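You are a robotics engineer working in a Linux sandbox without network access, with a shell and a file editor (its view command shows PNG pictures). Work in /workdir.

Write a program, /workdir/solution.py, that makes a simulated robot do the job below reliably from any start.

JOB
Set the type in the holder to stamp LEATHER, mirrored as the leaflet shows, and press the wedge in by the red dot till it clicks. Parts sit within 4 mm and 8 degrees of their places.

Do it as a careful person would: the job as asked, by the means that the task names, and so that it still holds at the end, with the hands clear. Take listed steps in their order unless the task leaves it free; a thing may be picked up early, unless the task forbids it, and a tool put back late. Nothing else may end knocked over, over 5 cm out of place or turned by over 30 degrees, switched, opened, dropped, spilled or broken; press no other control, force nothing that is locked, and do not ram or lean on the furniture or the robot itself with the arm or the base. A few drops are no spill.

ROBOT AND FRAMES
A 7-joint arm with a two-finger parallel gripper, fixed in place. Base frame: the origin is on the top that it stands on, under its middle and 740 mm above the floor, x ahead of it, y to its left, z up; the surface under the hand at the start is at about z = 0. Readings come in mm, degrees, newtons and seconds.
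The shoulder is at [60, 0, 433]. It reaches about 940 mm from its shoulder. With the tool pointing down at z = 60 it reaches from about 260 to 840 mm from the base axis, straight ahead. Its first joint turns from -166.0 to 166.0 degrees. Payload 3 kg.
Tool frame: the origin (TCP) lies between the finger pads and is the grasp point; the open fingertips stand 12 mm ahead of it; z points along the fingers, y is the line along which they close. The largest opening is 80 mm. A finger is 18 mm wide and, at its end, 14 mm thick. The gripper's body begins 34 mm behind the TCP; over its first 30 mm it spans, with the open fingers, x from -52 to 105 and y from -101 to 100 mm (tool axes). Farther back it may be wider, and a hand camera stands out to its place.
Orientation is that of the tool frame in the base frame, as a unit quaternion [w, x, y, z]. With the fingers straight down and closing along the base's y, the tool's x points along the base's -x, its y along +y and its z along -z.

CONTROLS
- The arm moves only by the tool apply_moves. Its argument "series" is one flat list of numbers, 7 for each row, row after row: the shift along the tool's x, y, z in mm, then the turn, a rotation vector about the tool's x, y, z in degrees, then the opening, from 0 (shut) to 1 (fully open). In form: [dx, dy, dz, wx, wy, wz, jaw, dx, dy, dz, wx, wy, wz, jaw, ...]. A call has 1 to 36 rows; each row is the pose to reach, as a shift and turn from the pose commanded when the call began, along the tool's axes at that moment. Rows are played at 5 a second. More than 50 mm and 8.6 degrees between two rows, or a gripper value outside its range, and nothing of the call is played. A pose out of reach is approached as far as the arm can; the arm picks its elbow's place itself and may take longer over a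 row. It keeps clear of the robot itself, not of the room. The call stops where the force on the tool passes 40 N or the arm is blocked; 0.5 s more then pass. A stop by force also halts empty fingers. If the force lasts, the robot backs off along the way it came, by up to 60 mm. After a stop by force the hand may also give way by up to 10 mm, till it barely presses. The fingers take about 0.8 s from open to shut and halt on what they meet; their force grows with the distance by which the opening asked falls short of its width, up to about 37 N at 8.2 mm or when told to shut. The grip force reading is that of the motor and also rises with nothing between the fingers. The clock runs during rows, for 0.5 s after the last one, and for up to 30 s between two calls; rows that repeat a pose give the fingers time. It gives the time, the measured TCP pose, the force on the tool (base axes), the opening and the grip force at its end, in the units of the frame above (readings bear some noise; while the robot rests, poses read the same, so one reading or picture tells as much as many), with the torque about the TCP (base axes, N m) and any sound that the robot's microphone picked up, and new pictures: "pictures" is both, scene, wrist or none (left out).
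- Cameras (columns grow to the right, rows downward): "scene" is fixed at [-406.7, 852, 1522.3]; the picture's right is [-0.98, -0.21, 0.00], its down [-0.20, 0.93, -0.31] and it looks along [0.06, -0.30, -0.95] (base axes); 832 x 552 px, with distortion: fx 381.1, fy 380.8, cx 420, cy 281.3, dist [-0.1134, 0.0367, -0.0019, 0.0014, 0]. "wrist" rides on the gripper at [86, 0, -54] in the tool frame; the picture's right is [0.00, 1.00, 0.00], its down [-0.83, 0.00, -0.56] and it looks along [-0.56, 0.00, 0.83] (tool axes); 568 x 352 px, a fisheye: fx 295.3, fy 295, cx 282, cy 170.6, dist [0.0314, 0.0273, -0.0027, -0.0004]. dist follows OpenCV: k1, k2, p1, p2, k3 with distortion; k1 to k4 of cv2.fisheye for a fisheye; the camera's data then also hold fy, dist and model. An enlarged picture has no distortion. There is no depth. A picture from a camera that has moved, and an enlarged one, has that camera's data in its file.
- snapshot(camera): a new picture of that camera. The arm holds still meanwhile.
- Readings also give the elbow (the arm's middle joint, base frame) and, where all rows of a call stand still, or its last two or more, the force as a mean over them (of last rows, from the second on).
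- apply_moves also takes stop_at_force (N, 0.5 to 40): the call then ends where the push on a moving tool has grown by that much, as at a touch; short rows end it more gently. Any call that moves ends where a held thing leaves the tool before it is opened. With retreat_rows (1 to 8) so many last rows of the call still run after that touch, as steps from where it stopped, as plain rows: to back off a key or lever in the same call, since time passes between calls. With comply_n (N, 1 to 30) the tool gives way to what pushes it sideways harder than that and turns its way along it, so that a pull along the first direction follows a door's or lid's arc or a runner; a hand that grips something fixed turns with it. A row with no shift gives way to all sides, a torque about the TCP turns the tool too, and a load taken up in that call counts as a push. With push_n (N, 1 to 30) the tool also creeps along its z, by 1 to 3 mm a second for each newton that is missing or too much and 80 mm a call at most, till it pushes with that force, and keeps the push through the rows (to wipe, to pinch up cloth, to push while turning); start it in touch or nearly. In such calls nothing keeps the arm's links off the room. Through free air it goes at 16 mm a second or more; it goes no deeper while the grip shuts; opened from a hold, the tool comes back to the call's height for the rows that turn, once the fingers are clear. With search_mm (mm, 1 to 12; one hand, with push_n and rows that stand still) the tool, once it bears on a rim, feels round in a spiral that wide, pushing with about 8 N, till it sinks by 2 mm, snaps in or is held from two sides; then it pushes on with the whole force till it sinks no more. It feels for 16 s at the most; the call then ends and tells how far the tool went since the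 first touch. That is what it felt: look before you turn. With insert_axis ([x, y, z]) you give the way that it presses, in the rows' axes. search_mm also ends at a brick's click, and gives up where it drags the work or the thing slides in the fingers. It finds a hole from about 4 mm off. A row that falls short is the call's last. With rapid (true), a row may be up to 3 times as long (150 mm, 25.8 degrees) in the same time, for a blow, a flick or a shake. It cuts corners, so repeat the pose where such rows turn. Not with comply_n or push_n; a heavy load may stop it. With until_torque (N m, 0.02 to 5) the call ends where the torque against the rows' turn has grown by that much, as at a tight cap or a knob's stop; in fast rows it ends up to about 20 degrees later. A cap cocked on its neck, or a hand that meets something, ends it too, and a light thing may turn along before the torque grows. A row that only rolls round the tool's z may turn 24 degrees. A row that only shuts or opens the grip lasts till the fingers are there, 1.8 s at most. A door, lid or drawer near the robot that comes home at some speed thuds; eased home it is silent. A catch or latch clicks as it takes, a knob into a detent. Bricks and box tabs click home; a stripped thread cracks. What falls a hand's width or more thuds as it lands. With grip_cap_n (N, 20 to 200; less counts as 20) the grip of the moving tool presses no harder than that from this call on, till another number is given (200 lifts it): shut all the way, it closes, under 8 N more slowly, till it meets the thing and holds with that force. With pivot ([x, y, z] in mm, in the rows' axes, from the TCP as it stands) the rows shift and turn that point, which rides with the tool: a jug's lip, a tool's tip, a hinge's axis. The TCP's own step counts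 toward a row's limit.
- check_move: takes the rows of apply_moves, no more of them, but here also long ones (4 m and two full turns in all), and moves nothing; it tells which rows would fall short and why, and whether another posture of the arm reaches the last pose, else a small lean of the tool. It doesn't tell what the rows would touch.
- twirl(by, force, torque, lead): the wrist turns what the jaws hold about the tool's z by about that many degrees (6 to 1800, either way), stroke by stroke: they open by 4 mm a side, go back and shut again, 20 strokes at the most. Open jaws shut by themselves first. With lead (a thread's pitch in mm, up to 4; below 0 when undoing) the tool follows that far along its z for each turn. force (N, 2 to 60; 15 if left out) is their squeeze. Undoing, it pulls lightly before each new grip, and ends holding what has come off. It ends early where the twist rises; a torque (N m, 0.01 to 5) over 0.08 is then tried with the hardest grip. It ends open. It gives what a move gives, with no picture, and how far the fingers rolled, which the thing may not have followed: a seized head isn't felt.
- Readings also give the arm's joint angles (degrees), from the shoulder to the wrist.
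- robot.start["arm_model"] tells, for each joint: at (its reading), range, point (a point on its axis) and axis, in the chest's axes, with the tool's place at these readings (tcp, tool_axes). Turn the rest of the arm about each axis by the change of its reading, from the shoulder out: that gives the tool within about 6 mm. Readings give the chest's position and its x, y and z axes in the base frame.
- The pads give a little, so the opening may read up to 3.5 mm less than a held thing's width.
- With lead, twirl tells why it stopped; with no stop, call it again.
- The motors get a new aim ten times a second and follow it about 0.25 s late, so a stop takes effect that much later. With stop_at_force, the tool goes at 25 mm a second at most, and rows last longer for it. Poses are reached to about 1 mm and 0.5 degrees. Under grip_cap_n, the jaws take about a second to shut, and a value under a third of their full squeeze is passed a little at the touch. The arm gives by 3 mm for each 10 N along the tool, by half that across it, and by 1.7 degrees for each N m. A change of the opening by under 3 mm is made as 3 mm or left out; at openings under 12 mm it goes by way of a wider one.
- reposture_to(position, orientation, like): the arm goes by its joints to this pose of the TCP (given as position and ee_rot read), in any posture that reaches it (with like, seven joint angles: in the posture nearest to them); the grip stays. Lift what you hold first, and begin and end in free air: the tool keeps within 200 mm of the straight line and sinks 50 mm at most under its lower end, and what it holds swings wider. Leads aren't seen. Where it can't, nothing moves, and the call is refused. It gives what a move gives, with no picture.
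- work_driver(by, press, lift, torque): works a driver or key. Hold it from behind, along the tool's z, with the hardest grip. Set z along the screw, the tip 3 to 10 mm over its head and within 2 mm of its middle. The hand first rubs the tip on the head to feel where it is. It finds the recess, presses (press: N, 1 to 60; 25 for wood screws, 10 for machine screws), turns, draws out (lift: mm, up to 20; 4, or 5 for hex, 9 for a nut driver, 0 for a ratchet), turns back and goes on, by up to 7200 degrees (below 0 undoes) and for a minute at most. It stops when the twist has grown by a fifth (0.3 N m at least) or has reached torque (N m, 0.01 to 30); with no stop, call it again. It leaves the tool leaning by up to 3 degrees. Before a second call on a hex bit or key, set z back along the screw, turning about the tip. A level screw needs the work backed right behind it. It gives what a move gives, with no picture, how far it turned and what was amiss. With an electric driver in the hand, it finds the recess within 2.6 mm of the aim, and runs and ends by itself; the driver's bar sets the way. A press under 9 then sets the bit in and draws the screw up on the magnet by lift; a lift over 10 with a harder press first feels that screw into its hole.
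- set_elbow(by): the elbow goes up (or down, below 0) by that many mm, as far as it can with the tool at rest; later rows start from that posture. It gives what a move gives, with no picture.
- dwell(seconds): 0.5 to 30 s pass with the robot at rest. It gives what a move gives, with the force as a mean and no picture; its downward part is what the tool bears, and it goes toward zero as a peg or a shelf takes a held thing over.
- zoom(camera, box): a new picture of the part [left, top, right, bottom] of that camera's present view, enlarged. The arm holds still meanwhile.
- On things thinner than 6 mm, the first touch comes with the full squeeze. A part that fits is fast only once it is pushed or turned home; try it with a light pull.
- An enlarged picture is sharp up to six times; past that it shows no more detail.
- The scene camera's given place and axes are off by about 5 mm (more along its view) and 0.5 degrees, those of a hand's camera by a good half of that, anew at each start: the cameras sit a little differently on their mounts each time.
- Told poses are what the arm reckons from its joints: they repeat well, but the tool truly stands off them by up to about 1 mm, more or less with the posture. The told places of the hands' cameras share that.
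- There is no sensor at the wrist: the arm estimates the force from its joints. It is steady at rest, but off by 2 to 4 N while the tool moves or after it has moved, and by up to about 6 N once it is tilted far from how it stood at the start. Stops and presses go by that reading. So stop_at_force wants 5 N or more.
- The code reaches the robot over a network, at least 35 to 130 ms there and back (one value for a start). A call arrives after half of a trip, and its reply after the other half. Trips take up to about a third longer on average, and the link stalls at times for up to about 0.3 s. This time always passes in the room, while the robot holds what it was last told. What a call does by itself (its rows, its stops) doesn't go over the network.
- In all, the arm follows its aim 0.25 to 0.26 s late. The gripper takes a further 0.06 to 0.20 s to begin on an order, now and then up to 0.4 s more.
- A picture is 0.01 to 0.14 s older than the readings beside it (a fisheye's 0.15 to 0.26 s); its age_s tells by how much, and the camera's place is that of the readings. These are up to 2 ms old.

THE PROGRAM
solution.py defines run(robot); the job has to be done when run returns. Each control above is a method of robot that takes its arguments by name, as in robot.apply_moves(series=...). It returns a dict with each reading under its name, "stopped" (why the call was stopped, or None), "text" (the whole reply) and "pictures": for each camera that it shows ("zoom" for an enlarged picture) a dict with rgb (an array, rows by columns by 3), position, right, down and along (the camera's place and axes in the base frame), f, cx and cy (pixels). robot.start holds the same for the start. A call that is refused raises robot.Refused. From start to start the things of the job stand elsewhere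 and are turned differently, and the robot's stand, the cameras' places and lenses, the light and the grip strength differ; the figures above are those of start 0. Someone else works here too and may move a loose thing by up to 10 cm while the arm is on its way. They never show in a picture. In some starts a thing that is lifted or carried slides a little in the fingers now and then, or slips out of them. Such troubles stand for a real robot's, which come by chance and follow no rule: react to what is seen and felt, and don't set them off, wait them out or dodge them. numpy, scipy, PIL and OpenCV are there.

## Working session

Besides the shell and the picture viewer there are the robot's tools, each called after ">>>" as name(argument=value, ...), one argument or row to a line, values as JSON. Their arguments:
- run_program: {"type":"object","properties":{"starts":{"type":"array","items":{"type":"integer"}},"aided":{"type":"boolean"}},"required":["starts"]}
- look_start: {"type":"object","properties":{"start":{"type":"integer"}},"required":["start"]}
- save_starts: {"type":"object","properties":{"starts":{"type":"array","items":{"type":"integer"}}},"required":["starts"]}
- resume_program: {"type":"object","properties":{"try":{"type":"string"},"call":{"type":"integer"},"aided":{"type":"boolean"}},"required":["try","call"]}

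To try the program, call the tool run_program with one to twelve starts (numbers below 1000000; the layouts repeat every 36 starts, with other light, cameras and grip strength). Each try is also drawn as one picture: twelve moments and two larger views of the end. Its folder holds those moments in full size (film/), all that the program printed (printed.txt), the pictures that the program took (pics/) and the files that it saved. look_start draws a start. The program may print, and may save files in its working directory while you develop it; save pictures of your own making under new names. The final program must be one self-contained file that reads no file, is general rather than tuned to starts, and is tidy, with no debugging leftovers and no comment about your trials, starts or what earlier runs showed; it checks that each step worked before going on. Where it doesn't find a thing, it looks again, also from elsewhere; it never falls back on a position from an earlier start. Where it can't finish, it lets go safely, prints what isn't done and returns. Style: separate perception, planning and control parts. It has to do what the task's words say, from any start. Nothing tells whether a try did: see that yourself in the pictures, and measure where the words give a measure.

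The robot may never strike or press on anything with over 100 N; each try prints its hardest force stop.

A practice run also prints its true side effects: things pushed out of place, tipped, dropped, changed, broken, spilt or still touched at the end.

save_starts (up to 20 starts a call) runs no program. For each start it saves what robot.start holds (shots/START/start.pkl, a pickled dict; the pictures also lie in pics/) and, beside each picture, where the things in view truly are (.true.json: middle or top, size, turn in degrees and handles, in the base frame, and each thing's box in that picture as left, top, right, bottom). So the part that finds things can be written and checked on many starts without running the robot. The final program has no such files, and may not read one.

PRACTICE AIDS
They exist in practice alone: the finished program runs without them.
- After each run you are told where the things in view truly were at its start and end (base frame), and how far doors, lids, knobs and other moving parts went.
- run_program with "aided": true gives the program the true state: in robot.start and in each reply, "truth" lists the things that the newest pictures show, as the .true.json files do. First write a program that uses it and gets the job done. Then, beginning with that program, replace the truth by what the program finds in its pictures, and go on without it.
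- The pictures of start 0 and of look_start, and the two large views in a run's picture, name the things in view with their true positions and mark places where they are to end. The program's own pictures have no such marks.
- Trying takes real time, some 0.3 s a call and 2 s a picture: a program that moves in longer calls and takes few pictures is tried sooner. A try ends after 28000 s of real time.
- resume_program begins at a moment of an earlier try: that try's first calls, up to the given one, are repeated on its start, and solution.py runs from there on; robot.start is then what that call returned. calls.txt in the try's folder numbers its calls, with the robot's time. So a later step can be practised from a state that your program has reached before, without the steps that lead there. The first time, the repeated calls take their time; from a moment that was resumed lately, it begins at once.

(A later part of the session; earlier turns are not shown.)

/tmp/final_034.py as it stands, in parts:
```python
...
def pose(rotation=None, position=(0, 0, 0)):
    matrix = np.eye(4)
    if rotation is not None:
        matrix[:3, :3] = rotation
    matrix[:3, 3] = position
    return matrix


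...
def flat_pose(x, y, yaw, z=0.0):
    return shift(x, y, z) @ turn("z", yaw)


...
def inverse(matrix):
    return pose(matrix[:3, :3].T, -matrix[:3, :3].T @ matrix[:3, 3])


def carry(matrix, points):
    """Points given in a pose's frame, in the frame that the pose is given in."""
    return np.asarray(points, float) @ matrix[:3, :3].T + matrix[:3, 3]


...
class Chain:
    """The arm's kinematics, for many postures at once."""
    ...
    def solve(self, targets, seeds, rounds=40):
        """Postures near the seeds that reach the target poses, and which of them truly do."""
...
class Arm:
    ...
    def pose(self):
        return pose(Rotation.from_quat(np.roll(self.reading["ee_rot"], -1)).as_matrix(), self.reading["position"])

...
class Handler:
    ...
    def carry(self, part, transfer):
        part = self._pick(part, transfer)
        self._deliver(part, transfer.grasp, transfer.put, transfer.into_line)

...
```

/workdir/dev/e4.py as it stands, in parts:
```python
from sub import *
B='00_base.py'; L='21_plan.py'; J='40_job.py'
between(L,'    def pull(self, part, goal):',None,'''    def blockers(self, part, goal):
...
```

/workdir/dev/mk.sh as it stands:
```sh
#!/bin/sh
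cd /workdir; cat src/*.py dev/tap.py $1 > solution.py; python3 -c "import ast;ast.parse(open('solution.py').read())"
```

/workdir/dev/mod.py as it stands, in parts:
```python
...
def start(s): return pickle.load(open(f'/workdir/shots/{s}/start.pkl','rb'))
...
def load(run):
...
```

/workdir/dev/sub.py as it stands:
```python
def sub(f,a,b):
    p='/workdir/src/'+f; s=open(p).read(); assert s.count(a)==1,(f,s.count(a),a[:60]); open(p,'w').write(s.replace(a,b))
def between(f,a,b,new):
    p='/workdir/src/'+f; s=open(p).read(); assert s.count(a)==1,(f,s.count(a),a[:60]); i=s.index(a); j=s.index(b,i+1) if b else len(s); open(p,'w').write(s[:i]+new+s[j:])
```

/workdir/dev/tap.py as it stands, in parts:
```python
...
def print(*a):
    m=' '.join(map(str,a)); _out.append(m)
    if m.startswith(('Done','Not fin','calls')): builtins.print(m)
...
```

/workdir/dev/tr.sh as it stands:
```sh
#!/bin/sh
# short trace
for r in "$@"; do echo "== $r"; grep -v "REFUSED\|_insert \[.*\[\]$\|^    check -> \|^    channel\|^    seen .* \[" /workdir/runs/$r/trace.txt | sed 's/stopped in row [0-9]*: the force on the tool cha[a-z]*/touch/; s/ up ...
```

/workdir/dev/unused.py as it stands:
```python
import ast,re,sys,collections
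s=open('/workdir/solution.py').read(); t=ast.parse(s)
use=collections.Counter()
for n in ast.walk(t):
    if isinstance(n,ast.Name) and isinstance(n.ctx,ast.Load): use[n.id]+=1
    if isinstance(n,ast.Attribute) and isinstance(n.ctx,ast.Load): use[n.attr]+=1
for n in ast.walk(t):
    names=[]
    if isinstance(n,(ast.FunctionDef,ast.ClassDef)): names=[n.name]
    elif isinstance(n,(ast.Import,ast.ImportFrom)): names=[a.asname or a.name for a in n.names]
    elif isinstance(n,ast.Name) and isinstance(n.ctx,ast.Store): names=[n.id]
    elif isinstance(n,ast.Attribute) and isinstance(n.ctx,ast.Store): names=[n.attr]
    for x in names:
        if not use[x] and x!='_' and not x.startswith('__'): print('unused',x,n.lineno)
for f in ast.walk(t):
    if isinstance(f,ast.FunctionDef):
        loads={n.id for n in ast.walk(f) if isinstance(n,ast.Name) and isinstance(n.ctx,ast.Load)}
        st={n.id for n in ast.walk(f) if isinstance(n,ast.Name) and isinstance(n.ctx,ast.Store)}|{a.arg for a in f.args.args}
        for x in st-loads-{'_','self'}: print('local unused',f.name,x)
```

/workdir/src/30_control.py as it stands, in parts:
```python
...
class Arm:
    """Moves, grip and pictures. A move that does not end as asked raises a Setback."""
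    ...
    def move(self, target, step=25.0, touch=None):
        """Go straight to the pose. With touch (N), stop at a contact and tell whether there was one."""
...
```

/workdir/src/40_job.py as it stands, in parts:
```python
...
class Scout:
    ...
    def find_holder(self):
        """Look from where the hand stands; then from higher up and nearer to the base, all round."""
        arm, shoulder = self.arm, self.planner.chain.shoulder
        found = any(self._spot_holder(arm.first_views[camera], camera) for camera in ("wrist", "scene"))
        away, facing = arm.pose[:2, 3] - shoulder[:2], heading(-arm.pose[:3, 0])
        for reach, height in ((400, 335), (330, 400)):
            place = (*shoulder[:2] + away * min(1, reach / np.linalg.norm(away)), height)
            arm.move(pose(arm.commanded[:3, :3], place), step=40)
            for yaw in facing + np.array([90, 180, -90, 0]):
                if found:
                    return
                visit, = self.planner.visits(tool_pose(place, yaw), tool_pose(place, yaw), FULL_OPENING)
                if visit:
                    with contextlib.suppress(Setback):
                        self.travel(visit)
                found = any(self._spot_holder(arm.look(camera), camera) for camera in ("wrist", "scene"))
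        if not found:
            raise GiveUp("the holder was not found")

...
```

```bash
cd /workdir && W=200 dev/tr.sh 035_start144; python3 - <<'E'
import pickle
d=pickle.load(open('/workdir/runs/035_start144/log.pkl','rb'))
last=None
for e in d['log']:
    t=[t for t in e['truth'] if 'leaflet' in str(t.get('name',t))]
    if t:
        c={k:v for k,v in t[0].items() if k not in('box','handles')}
        if c!=last: print(e['n'],e['tag'],e['pos'],c); last=c
        else: print('  same',e['n'])
E
```

```text
== 035_start144
 calibrate -> holder [244.6 25.2] -89.8 leaflet [481.1 99.6] -95 mount [ 0.4 -2.4 2.6 -0.1 0.3 -0.3] t=52
#31 t=52 look_over [213.7 315.1 0. ]
 scan -> +L[279 298 12] yaw44 +F[225 275 12] yaw-93 +T[236 170 12] yaw-124 +E[190 269 11] yaw-145 +R[129 343 12] yaw13 +unrea[ 13 631 10]?
#41 t=58 look_over [214.6 25.1 0. ]
 scan -> +wedge[ 244 -282 10]? +K[ 225 -225 12] yaw-96 +A[ 297 -210 12] yaw-143 +P[ 295 -155 12] yaw-84 +unrea[ 235 -245 10]?
#55 t=66 look_over [ 215.5 -264.9 0. ]
 scan -> +H[ 226 -363 12] yaw-166 +E[ 364 -140 12] yaw171 +wedge[ 245 -264 10]? -wedge -unrea
#61 t=75 carry L[279 298 12] yaw44 LINE tilt -0->-0 cost 8.3 to [248.7 -24.8 50.2]
 scan -> +L[285 231 12] yaw37 -L
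Trying again: the L is no longer where it was.
#67 t=83 carry L[285 231 12] yaw37 LINE tilt -0->-0 cost 8.5 to [248.7 -24.8 50.2]
#88 t=110 carry E[ 364 -140 12] yaw171 table tilt -10->-10 cost 16.5 to [259.8 326.6 21. ]
 #103 t=140 _set_down [-301.8 16.5 20.9] F [ 0.6 -1.7 3.8] w 13.0 touch []
#105 t=143 carry E[259 325 12] yaw-40 LINE tilt -0->-0 cost 8.3 to [248.6 -12.3 50.2]
 scan -> +E[259 325 12] yaw-40
#127 t=177 carry A[ 297 -210 12] yaw-143 LINE tilt -0->-0 cost 9.0 to [249.5 1.2 50.8]
#149 t=205 carry T[236 170 12] yaw-124 table tilt -0->-0 cost 16.1 to [303.7 310.4 19.9]
 #161 t=226 _set_down [-285.3 59.9 18.4] F [ 2.5 -0.8 2.5] w 13.9 touch []
#163 t=229 carry T[304 310 11] yaw-100 LINE tilt -0->-0 cost 9.2 to [249.5 17.7 50.8]
 scan -> +T[304 310 11] yaw-100
#185 t=258 carry H[ 226 -363 12] yaw-166 LINE tilt -0->-0 cost 8.9 to [248.5 32.2 50.2]
 scan -> +wedge[ 242 -267 10]? -wedge
#208 t=291 carry E[190 269 11] yaw-145 LINE tilt -0->-0 cost 10.7 to [248.4 47.7 50.2]
#229 t=323 carry R[129 343 12] yaw13 LINE tilt -0->-0 cost 8.8 to [249.3 61.2 50.8]
 seen R None
 read_line -> [0, 1, 2, 3, 4, 5, 6] of 7
 scan -> +wedge[ 246 -266 10]? -wedge
 read_line -> [0, 1, 2, 3, 4, 5, 6] of 7
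 scan -> +wedge[ 246 -266 10]? -wedge
#259 t=359 examine wedge[ 246 -266 10]?
 scan -> +wedge[ 244 -264 10]? -wedge
 examine -> +wedge[ 245 -265 8] up[1 0 0] yaw-150 -wedge TRUE {'name': 'locking wedge', 'centre': [246.0, -265.0, 8.0], 'size': [16.0, 18.0, 21.0], 'yaw': 30.0, 'tilt': 90, 'foot_top_z': [0.0, 16.0]}
#270 t=377 carry wedge[ 245 -265 8] up[1 0 0] yaw-150 table tilt -35->55 cost 5.9 to [ 240.6 -338.4 20. ]
 #283 t=413 _set_down [363.6 -4.9 20.2] F [-1.1 0. 3.9] w 17.2 touch []
#286 t=416 examine wedge[ 231 -335 10]?
 scan -> +wedge[ 232 -337 10]?
 examine -> +wedge[ 231 -334 10] yaw160 -wedge TRUE {'name': 'locking wedge', 'centre': [231.0, -335.0, 11.0], 'size': [16.0, 18.0, 21.0], 'yaw': -20.0, 'tilt': 0, 'foot_top_z': [0.0, 21.0]}
#297 t=433 carry wedge[ 231 -334 10] yaw160 LINE tilt -0->-0 cost 8.8 to [248.3 76.2 50.2]
 seen wedge None
#318 t=467 press_wedge 
 #319 t=468 press_wedge [-49.4 11.1 86.4] F [ 1.1 -2.1 -0.6] w 0.0 []
 #321 t=476 press_wedge [-58.3 0.2 64.8] F [ 0.8 -1.3 0.7] w 0.0 []
 #322 t=479 press_wedge [-58.6 0.4 57.4] F [ 0.9 -1.3 0.9] w 0.0 stopped in row 15: the force on the tool pas ['heard: snap']
 #323 t=480 press_wedge [-59. 0.2 95.2] F [ 1. -0. -0.5] w 0.0 []
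 read_line -> [0, 1, 2, 3, 4, 5, 6, 7] of 8
Done: the line is set for LEATHER, mirrored, and the wedge has clicked.
calls 327 pics 80 t 487.4 cpu 45 setbacks 1 slips 0 refusals 4
1 find_holder/<genexpr>/_spot_holder [558.0, -45.2, 251.3] {'name': 'stamp leaflet', 'centre': [481.0, 102.0, 133.0], 'size': [420.0, 193.0, 265.0], 'yaw': -95.0, 'tilt': 0, 'foot_top_z': [0.0, 265.0]}
  same 2
  same 3
7 find_holder/<genexpr> [458.6, -36.6, 335.0] {'name': 'stamp leaflet', 'centre': [479.0, 102.0, 133.0], 'size': [420.0, 193.0, 265.0], 'yaw': -95.0, 'tilt': 0, 'foot_top_z': [0.0, 265.0]}
  same 8
  same 11
  same 12
  same 15
  same 20
  same 24
  same 28
  same 31
  same 35
  same 36
  same 37
  same 38
  same 39
  same 40
  same 41
  same 51
  same 52
  same 53
  same 54
  same 55
  same 66
  same 67
  same 70
  same 71
  same 79
  same 88
  same 93
  same 94
  same 109
  same 110
  same 118
  same 127
  same 131
  same 132
  same 140
  same 149
  same 153
  same 154
  same 167
  same 168
  same 176
  same 185
  same 199
  same 208
  same 212
  same 213
  same 220
  same 229
  same 233
  same 234
  same 241
  same 250
  same 254
  same 255
  same 258
  same 259
  same 263
  same 264
  same 267
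  same 270
  same 311
  same 318
  same 327
```

```bash
cd /workdir && ls shots | head -40 | tr '\n' ' '; python3 - <<'E'
import pickle,glob,json,numpy as np
import importlib.util as u
s=u.spec_from_file_location('s','/tmp/final_034.py'); m=u.module_from_spec(s); s.loader.exec_module(m)
np.set_printoptions(suppress=True,precision=1,linewidth=200)
for k in sorted(int(p.split('/')[1]) for p in glob.glob('shots/*/start.pkl')):
    st=pickle.load(open(f'shots/{k}/start.pkl','rb'))
    lf=None
    for f in glob.glob(f'shots/{k}/**/*.true.json',recursive=True):
        t=json.load(open(f)); t=t if isinstance(t,list) else t['things']
        for x in t:
            if 'leaflet' in x['name']: lf=x
    ch=m.Chain(st); j=np.array(st['joint angles'],float)
    P=m.pose(m.Rotation.from_quat(np.roll(st['ee_rot'],-1)).as_matrix(),st['position'])
    T=P.copy(); T[2,3]=max(P[2,3],335)
    jj,ok=ch.solve(T[None],j[None])
    loc=None
    if lf:
        L=m.flat_pose(*lf['centre'][:2],lf['yaw']); loc=m.carry(m.inverse(L),P[:3,3])
    print(k,P[:3,3],'r %.0f'%np.hypot(P[0,3]-60,P[1,3]),'tilt %.0f'%np.degrees(np.arccos(-P[2,2])),ok[0],jj[0],'leaf',loc)
E
```

```text
0 1 10 11 12 13 14 15 16 17 18 19 2 20 21 22 23 24 25 26 27 28 29 3 30 31 32 33 34 35 4 5 6 7 8 9 0 [ 474.  -186.2  352. ] r 454 tilt 0 True [ 24.4 -14.6 -48.4 142.  -14.4  48.7 -13.3] leaf [287.7  18.1 352. ]
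1 [ 324.7 -360.9  314.1] r 448 tilt 0 True [-52.2  -9.1  -1.5 144.6  -0.4  44.5 -53.5] leaf None
2 [ 348.8 -302.   303.6] r 418 tilt 0 True [-46.2 -14.1  -0.1 149.9  -0.   44.2 -46.2] leaf [ -61.7 -370.3  303.6]
3 [485.1 -10.2 296.7] r 425 tilt 0 True [  5.9 -13.   -7.3 148.6  -2.3  44.3   0.4] leaf None
4 [489.5 272.5 290.2] r 509 tilt 0 True [ 30.7   0.7   1.7 133.1  -0.   46.2  32.4] leaf [ -47.1 -268.4  290.2]
5 [435.9 350.9 320.3] r 514 tilt 0 True [ 42.8   1.6   0.3 132.   -0.1  46.6  42.9] leaf [   2.2 -121.1  320.3]
6 [483.3 -43.7 324.2] r 426 tilt 0 True [  1.8 -13.   -7.8 148.6  -2.5  44.3  -4. ] leaf [-238.1 -169.1  324.2]
7 [512.5 222.9 322.5] r 504 tilt 0 True [ 25.7  -0.    0.5 134.    0.3  45.9  26.1] leaf [-232.4  -19.2  322.5]
8 [484.2 -33.3 288.2] r 426 tilt 0 True [ 16.3 -13.8 -21.2 148.7  -7.2  44.2   0.9] leaf [ -66.1 -178.9  288.2]
9 [ 286.  -465.6  333.4] r 518 tilt 0 True [-62.6   2.   -1.5 131.4   0.1  46.6 -64. ] leaf None
10 [179.9 385.2 290.1] r 403 tilt 0 True [ 71.  -16.7   1.7 152.4   0.7  44.3  72.2] leaf [-274.4  -12.3  290.1]
11 [ 434.2 -215.9  340. ] r 432 tilt 0 True [ 16.1 -17.6 -46.6 146.7 -17.4  46.7 -17.2] leaf [-127.1 -266.2  340. ]
12 [ 330.3 -433.4  250.6] r 511 tilt 0 True [-56.8   1.   -1.2 132.7   0.   46.3 -58.1] leaf None
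13 [ 323.8 -263.4  310.4] r 373 tilt 0 True [-44.6 -22.4  -0.4 157.6  -0.2  44.7 -44.8] leaf [  50.3 -135.1  310.4]
14 [ 485.2 -279.   257.7] r 509 tilt 0 True [-54.7   0.7  21.4 133.1  -0.4  46.2 -33. ] leaf [  37.8 -391.9  257.7]
15 [ 220.7 -432.   305.4] r 461 tilt 0 True [-69.5  -6.9  -0.1 142.1  -0.   44.8 -69.6] leaf None
16 [475.6 295.2 341.3] r 510 tilt 0 True [ 34.8   0.2   0.6 132.6   0.   47.2  35.4] leaf [ 152.3 -182.7  341.3]
17 [ 466.  -134.7  322.7] r 428 tilt 0 True [ 13.8 -14.7 -32.7 148.  -11.   45.  -10.2] leaf [ -63.6 -318.6  322.7]
18 [ -19.5 -417.8  341.9] r 425 tilt 0 True [-100.7  -13.7   -0.   148.3    0.    45.3 -100.9] leaf None
19 [-132.8 -502.3  261.5] r 538 tilt 0 True [-108.8    5.2   -2.3  127.3    0.3   47.4 -111.1] leaf None
20 [ 546.6 -115.1  256. ] r 500 tilt 0 True [-31.   -0.7  17.6 134.8   0.5  45.7 -13.6] leaf [ -46.3 -196.6  256. ]
21 [ 507.9 -234.3  267.2] r 505 tilt 0 True [-74.3   0.3  46.6 133.7  -0.2  46.2 -27.5] leaf [114.5 -55.3 267.2]
22 [ 224.1 -332.1  314.5] r 370 tilt 0 True [-62.5 -22.9  -1.3 158.   -0.7  44.8 -63.2] leaf None
23 [454.7 251.6 317.2] r 468 tilt 0 True [ 31.4  -5.8   1.1 140.9   0.2  44.9  32.4] leaf [-319.5    7.9  317.2]
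24 [ 405.1 -267.3  304.2] r 437 tilt 0 True [-35.7 -10.9  -2.1 146.6  -0.6  44.3 -37.4] leaf [-164.9 -103.8  304.2]
25 [ 263.7 -471.   290.3] r 513 tilt 0 True [-65.3   1.3  -1.2 132.2  -0.2  46.4 -66.3] leaf None
26 [ 416.  -203.1  329.2] r 410 tilt 0 True [-28.4 -15.5  -1.3 151.3  -0.5  44.2 -29.4] leaf None
27 [187.1 526.3 263.5] r 541 tilt 0 True [ 76.7   5.7  -0.3 126.5   0.   47.7  76.4] leaf [  22.8 -333.4  263.5]
28 [ 249.8 -340.8  312.4] r 390 tilt 0 True [-60.7 -19.   -0.2 154.6  -0.   44.5 -61. ] leaf None
29 [513.1  11.6 327.4] r 453 tilt 0 True [  0.6  -8.1   0.8 143.5   0.2  44.6   1.3] leaf [-211.9 -181.7  327.4]
30 [ 428.2 -101.1  274.8] r 382 tilt 0 True [-15.3 -20.6  -0.1 156.1  -0.1  44.6 -15.3] leaf [-377.6 -132.4  274.8]
31 [517.1 213.3 284.4] r 504 tilt 0 True [ 23.9   0.    1.1 133.9  -0.   46.1  25. ] leaf [-30.7   6.4 284.4]
32 [307.3 374.9 298.1] r 449 tilt 0 True [ 53.3  -8.8   3.3 144.3   0.8  44.6  56.1] leaf [-123.5 -380.5  298.1]
33 [ 400.1 -344.5  323.8] r 484 tilt 0 True [-44.5  -3.2  -0.9 137.8  -0.1  45.4 -45.3] leaf None
34 [506.1 239.  310.5] r 506 tilt 0 True [ 28.3   0.3  -0.1 133.6  -0.   46.2  28.2] leaf [ -18.9 -258.8  310.5]
35 [ 411.  -256.7  350.7] r 435 tilt 0 True [ 14.5 -19.9 -50.6 145.2 -20.3  49.7 -20.5] leaf None
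```

```bash
cd /workdir/dev && python3 - <<'E'
from sub import *
sub('40_job.py','''        """Look from where the hand stands; then from higher up and nearer to the base, all round."""
''','''        """Look from where the hand stands; then from higher up and nearer to the base, all round.

        The hand goes straight up before it goes sideways, as the leaflet may stand right beside the fingers.
        """
''')
sub('40_job.py','''            arm.move(pose(arm.commanded[:3, :3], place), step=40)
''','''            for stop in ((*arm.pose[:2, 3], height), place):
                arm.move(pose(arm.commanded[:3, :3], stop), step=40)
''')
E
cd .. && cat > solution.py <<'E'
import numpy as np
def run(robot):
    print(robot.start['text'][:600])
    n=28
    r=robot.apply_moves(series=[v for i in range(1,n+1) for v in (0,0,22*i/n,0,0,0,0)],stop_at_force=24)
    print(r['text'])
E
```

```text
(no output)
```

>>> resume_program(
  try="035_start144",
  call=321,
)

```text
start 144: the program ran to its end; ended at 489 s after 1 calls; force stops 0; side effects: none; picture: runs/036_start144/film.png
truly, at the start (base frame, mm): letter l type middle [279.0, 298.0, 12.0], turned 44.0 degrees; letter e type middle [190.0, 269.0, 12.0], turned -145.0 degrees; letter a type middle [296.0, -210.0, 12.0], turned -144.0 degrees; letter t type middle [236.0, 170.0, 12.0], turned -124.0 degrees; letter e type middle [364.0, -141.0, 12.0], turned 171.0 degrees; letter r type middle [129.0, 343.0, 12.0], turned 13.0 degrees; locking wedge middle [246.0, -265.0, 8.0], turned 30.0 degrees; stamp leaflet middle [481.0, 102.0, 133.0], turned -95.0 degrees; letter p type middle [295.0, -155.0, 12.0], turned -85.0 degrees; letter k type middle [225.0, -225.0, 12.0], turned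 -96.0 degrees
truly, at the end (base frame, mm): letter l type middle [245.0, -23.0, 36.0], turned -89.0 degrees; letter e type middle [245.0, 42.0, 36.0], turned -90.0 degrees; letter a type middle [248.0, -6.0, 59.0], turned -90.0 degrees; letter t type middle [245.0, 10.0, 36.0], turned -90.0 degrees; letter h type middle [245.0, 26.0, 36.0], turned -89.0 degrees; letter e type middle [245.0, -9.0, 36.0], turned -90.0 degrees; letter r type middle [245.0, 56.0, 36.0], turned -90.0 degrees; locking wedge middle [245.0, 73.0, 35.0], turned 90.0 degrees; letter p type middle [295.0, -155.0, 12.0], turned -85.0 degrees; stamp leaflet middle [479.0, 102.0, 133.0], turned -95.0 degrees; letter f type middle [225.0, 275.0, 12.0], turned -93.0 degrees; letter k type middle [225.0, -225.0, 12.0], turned -96.0 degrees
t: 482.7
position: [263.7, 25.8, 174.8]
ee_rot: [-0.216, -0.001, 0.976, 0.0]
ft_force: [-1.2, -0.6, 2.8]
moment: [-0.08, -0.23, -0.21]
gripper_width: 0.0
grip_force: 16.6
joint angles: [-66.1, -43.4, 93.1, 168.5, 59.8, 62.5, -36.6]
elbow: [45.9, 235.1, 659.0]
chest position: [0.3, 0.1, 433.1]
chest axes: [[1.0, 0.0, 0.0], [0.0, 1.0, 0.0], [0.0, 0.0, 1.0]]
t: 488.9
position: [254.5, 25.5, 154.9]
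ee_rot: [-0.216, -0.001, 0.976, 0.0]
ft_force: [-1.3, -0.5, 2.2]
moment: [-0.08, -0.21, -0.03]
gripper_width: 0.0
grip_force: 16.2
joint angles: [-70.2, -41.6, 100.1, 169.0, 63.9, 58.6, -38.1]
elbow: [61.8, 235.1, 659.9]
joints allow a turn about the tool's z of: [160.0, -200.0]
chest position: [0.3, 0.1, 433.1]
chest axes: [[1.0, 0.0, 0.0], [0.0, 1.0, 0.0], [0.0, 0.0, 1.0]]
```

```bash
cd /workdir && cat > dev/presslog.py <<'E'

_call0=Arm._call
def _call1(self,control,**k):
    r=_call0(self,control,**k)
    if r and 'passed' in r: builtins.print('STOP',[l for l in self.reading['text'].splitlines() if not l.startswith(('chest','elbow','joint'))])
    return r
Arm._call=_call1
E
dev/mk.sh dev/presslog.py; echo ok
```

```text
ok
```

>>> run_program(
  starts=[144,124],
)

```text
start 144: the program ran to its end; ended at 481 s after 323 calls; force stops 0; side effects: none; picture: runs/037_start144/film.png
truly, at the start (base frame, mm): letter l type middle [279.0, 298.0, 12.0], turned 44.0 degrees; letter e type middle [190.0, 269.0, 12.0], turned -145.0 degrees; letter a type middle [296.0, -210.0, 12.0], turned -144.0 degrees; letter t type middle [236.0, 170.0, 12.0], turned -124.0 degrees; letter e type middle [364.0, -141.0, 12.0], turned 171.0 degrees; letter r type middle [129.0, 343.0, 12.0], turned 13.0 degrees; locking wedge middle [246.0, -265.0, 8.0], turned 30.0 degrees; stamp leaflet middle [481.0, 102.0, 133.0], turned -95.0 degrees; letter p type middle [295.0, -155.0, 12.0], turned -85.0 degrees; letter k type middle [225.0, -225.0, 12.0], turned -96.0 degrees
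truly, at the end (base frame, mm): letter l type middle [245.0, -28.0, 36.0], turned -90.0 degrees; letter e type middle [245.0, 45.0, 36.0], turned -90.0 degrees; letter a type middle [245.0, 0.0, 36.0], turned -90.0 degrees; letter t type middle [245.0, 15.0, 36.0], turned -90.0 degrees; letter h type middle [245.0, 30.0, 36.0], turned -90.0 degrees; letter e type middle [245.0, -15.0, 36.0], turned -90.0 degrees; letter r type middle [245.0, 59.0, 36.0], turned -90.0 degrees; locking wedge middle [245.0, 76.0, 35.0], turned 91.0 degrees; stamp leaflet middle [481.0, 102.0, 133.0], turned -95.0 degrees; letter p type middle [295.0, -155.0, 12.0], turned -85.0 degrees; letter f type middle [225.0, 275.0, 12.0], turned -93.0 degrees; letter k type middle [225.0, -225.0, 12.0], turned -96.0 degrees
Done: the line is set for LEATHER, mirrored, and the wedge has clicked.
calls 323 pics 77 t 481.4 cpu 46 setbacks 0 slips 0 refusals 4

start 124: the program ran to its end; ended at 423 s after 300 calls; force stops 0; side effects: none; picture: runs/037_start124/film.png
truly, at the start (base frame, mm): letter l type middle [24.0, 371.0, 12.0], turned 18.0 degrees; letter e type middle [188.0, 284.0, 12.0], turned -18.0 degrees; letter a type middle [626.0, 249.0, 12.0], turned 146.0 degrees; letter t type middle [158.0, 144.0, 12.0], turned 103.0 degrees; letter h type middle [745.0, 234.0, 12.0], turned 60.0 degrees; letter e type middle [486.0, 190.0, 12.0], turned -65.0 degrees; letter r type middle [6.0, 306.0, 12.0], turned 119.0 degrees; locking wedge middle [697.0, 232.0, 8.0], turned -12.0 degrees; letter k type middle [575.0, 175.0, 12.0], turned -6.0 degrees; letter p type middle [505.0, 245.0, 12.0], turned 5.0 degrees
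truly, at the end (base frame, mm): letter l type middle [378.0, 195.0, 36.0], turned 0.0 degrees; letter e type middle [305.0, 195.0, 36.0], turned 0.0 degrees; letter a type middle [350.0, 195.0, 36.0], turned 0.0 degrees; letter t type middle [335.0, 195.0, 36.0], turned 0.0 degrees; letter h type middle [320.0, 195.0, 36.0], turned 0.0 degrees; letter e type middle [365.0, 195.0, 36.0], turned 0.0 degrees; letter r type middle [291.0, 195.0, 36.0], turned 0.0 degrees; locking wedge middle [274.0, 195.0, 35.0], turned 0.0 degrees; letter p type middle [505.0, 245.0, 12.0], turned 5.0 degrees; stamp leaflet middle [305.0, 461.0, 133.0], turned 6.0 degrees; letter f type middle [75.0, 175.0, 12.0], turned -3.0 degrees; letter k type middle [575.0, 175.0, 12.0], turned -6.0 degrees
Done: the line is set for LEATHER, mirrored, and the wedge has clicked.
calls 300 pics 71 t 423.1 cpu 33 setbacks 1 slips 0 refusals 0
```

```bash
cd /workdir && ls -t pics | head -50; ls runs/034_start139/pics | tail -12; ls runs | head -20
```

```text
all.py
m.png
a.txt
b.txt
t12.txt
m1.png
wrists.png
scenes2.png
scenes1.png
scenes0.png
leaflet.png
653_zoom.json
653_zoom.png
657_wrist.json
657_wrist.png
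658_zoom.json
658_zoom.png
665_zoom.json
665_zoom.png
672_zoom.json
672_zoom.png
681_zoom.json
681_zoom.png
002_start1
004_start0
005_start0
006_start1
007_start1
008_start1
009_start0
010_start1
011_start1
012_start1
012_start2
013_start1
014_start1
015_start1
016_start0
016_start1
016_start13
016_start7
017_start0
018_start0
```

View /workdir/pics/leaflet.png

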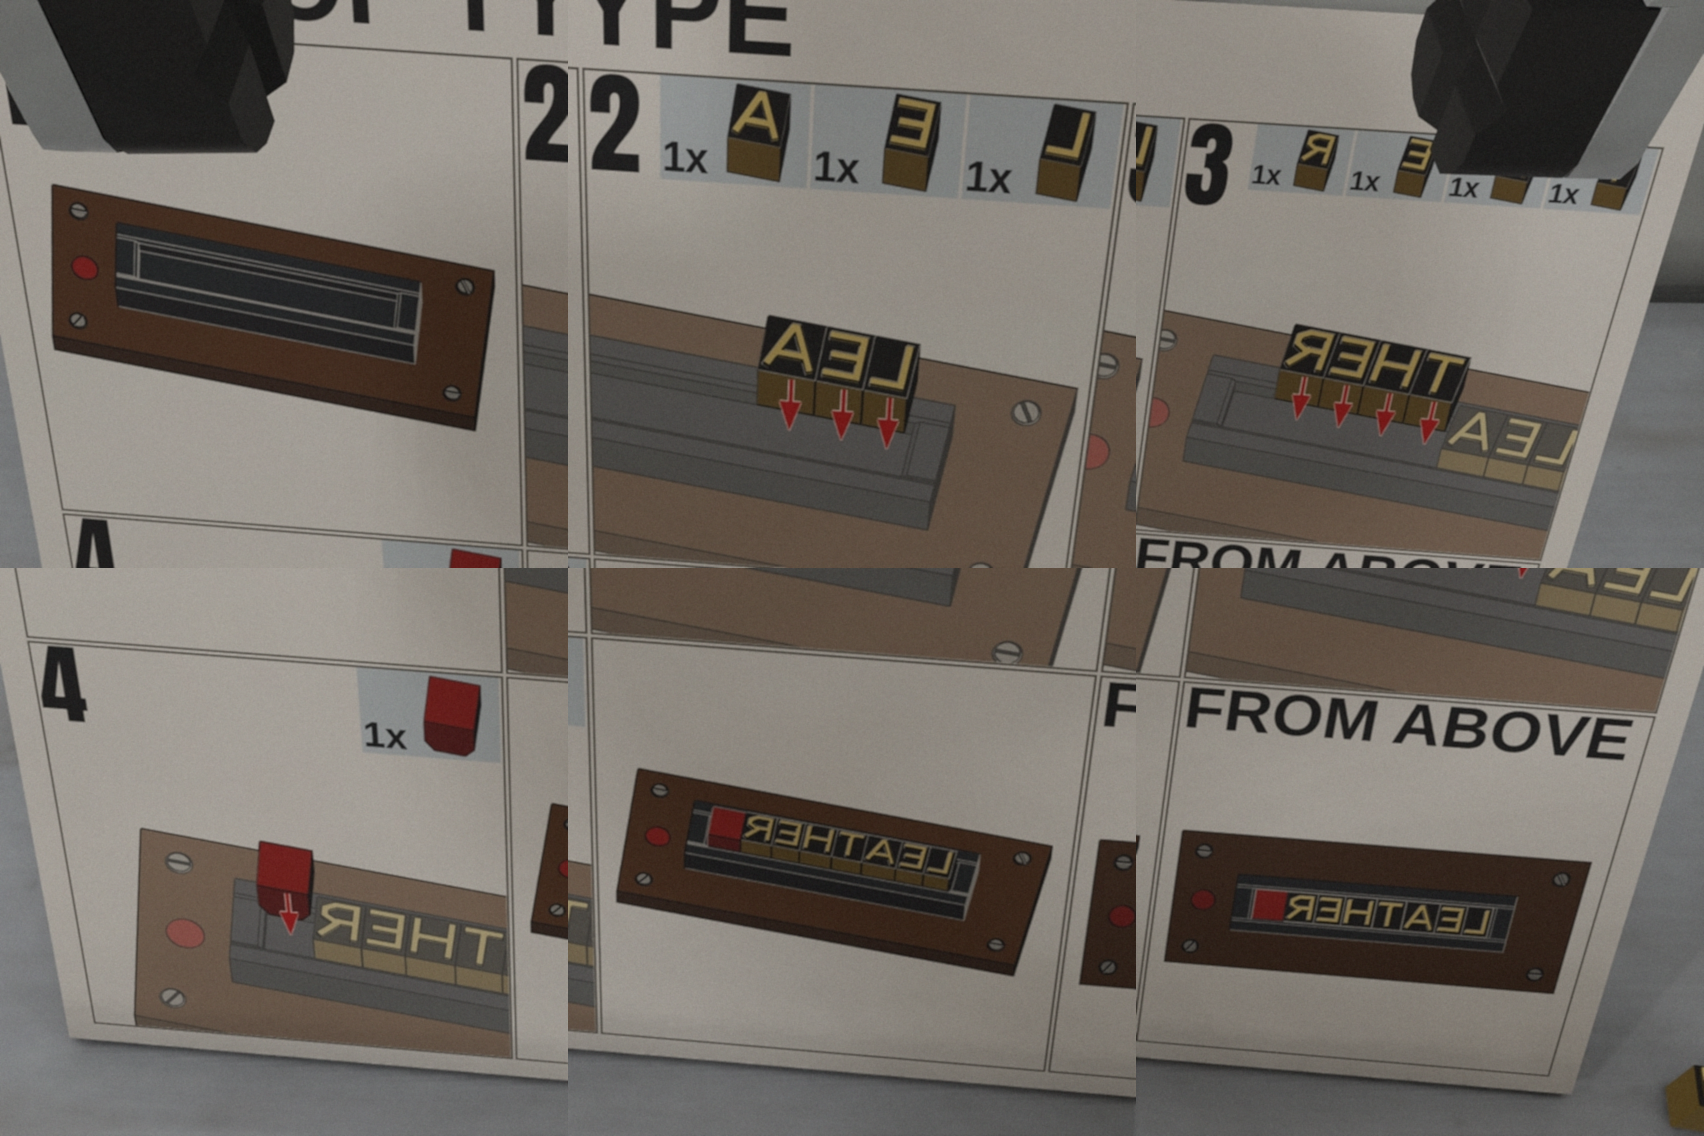

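View /workdir/runs/034_start139/pics/681_zoom.png

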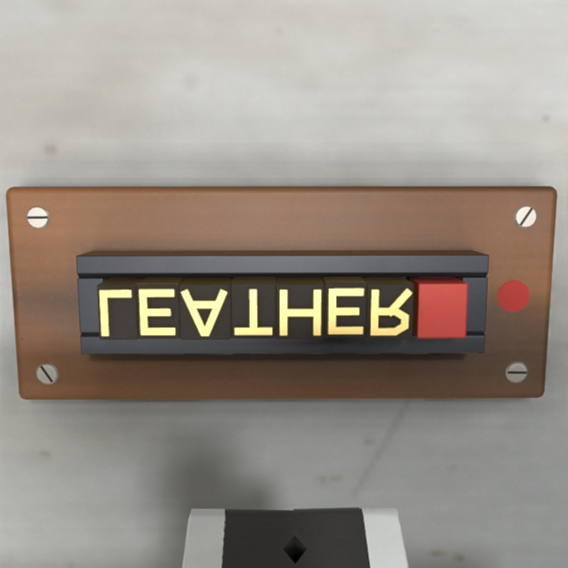

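```bash
cd /workdir && cat src/*.py > solution.py && python3 dev/unused.py && awk 'length>120' solution.py; grep -c "TAP\|pickle\|open(" solution.py; cp solution.py /tmp/final_038.py; rm -rf /tmp/src_038; cp -r src /tmp/src_038; md5sum solution.py
```

```text
2
ba544fbbee37f79acc512e9a1520dc1f  solution.py
```

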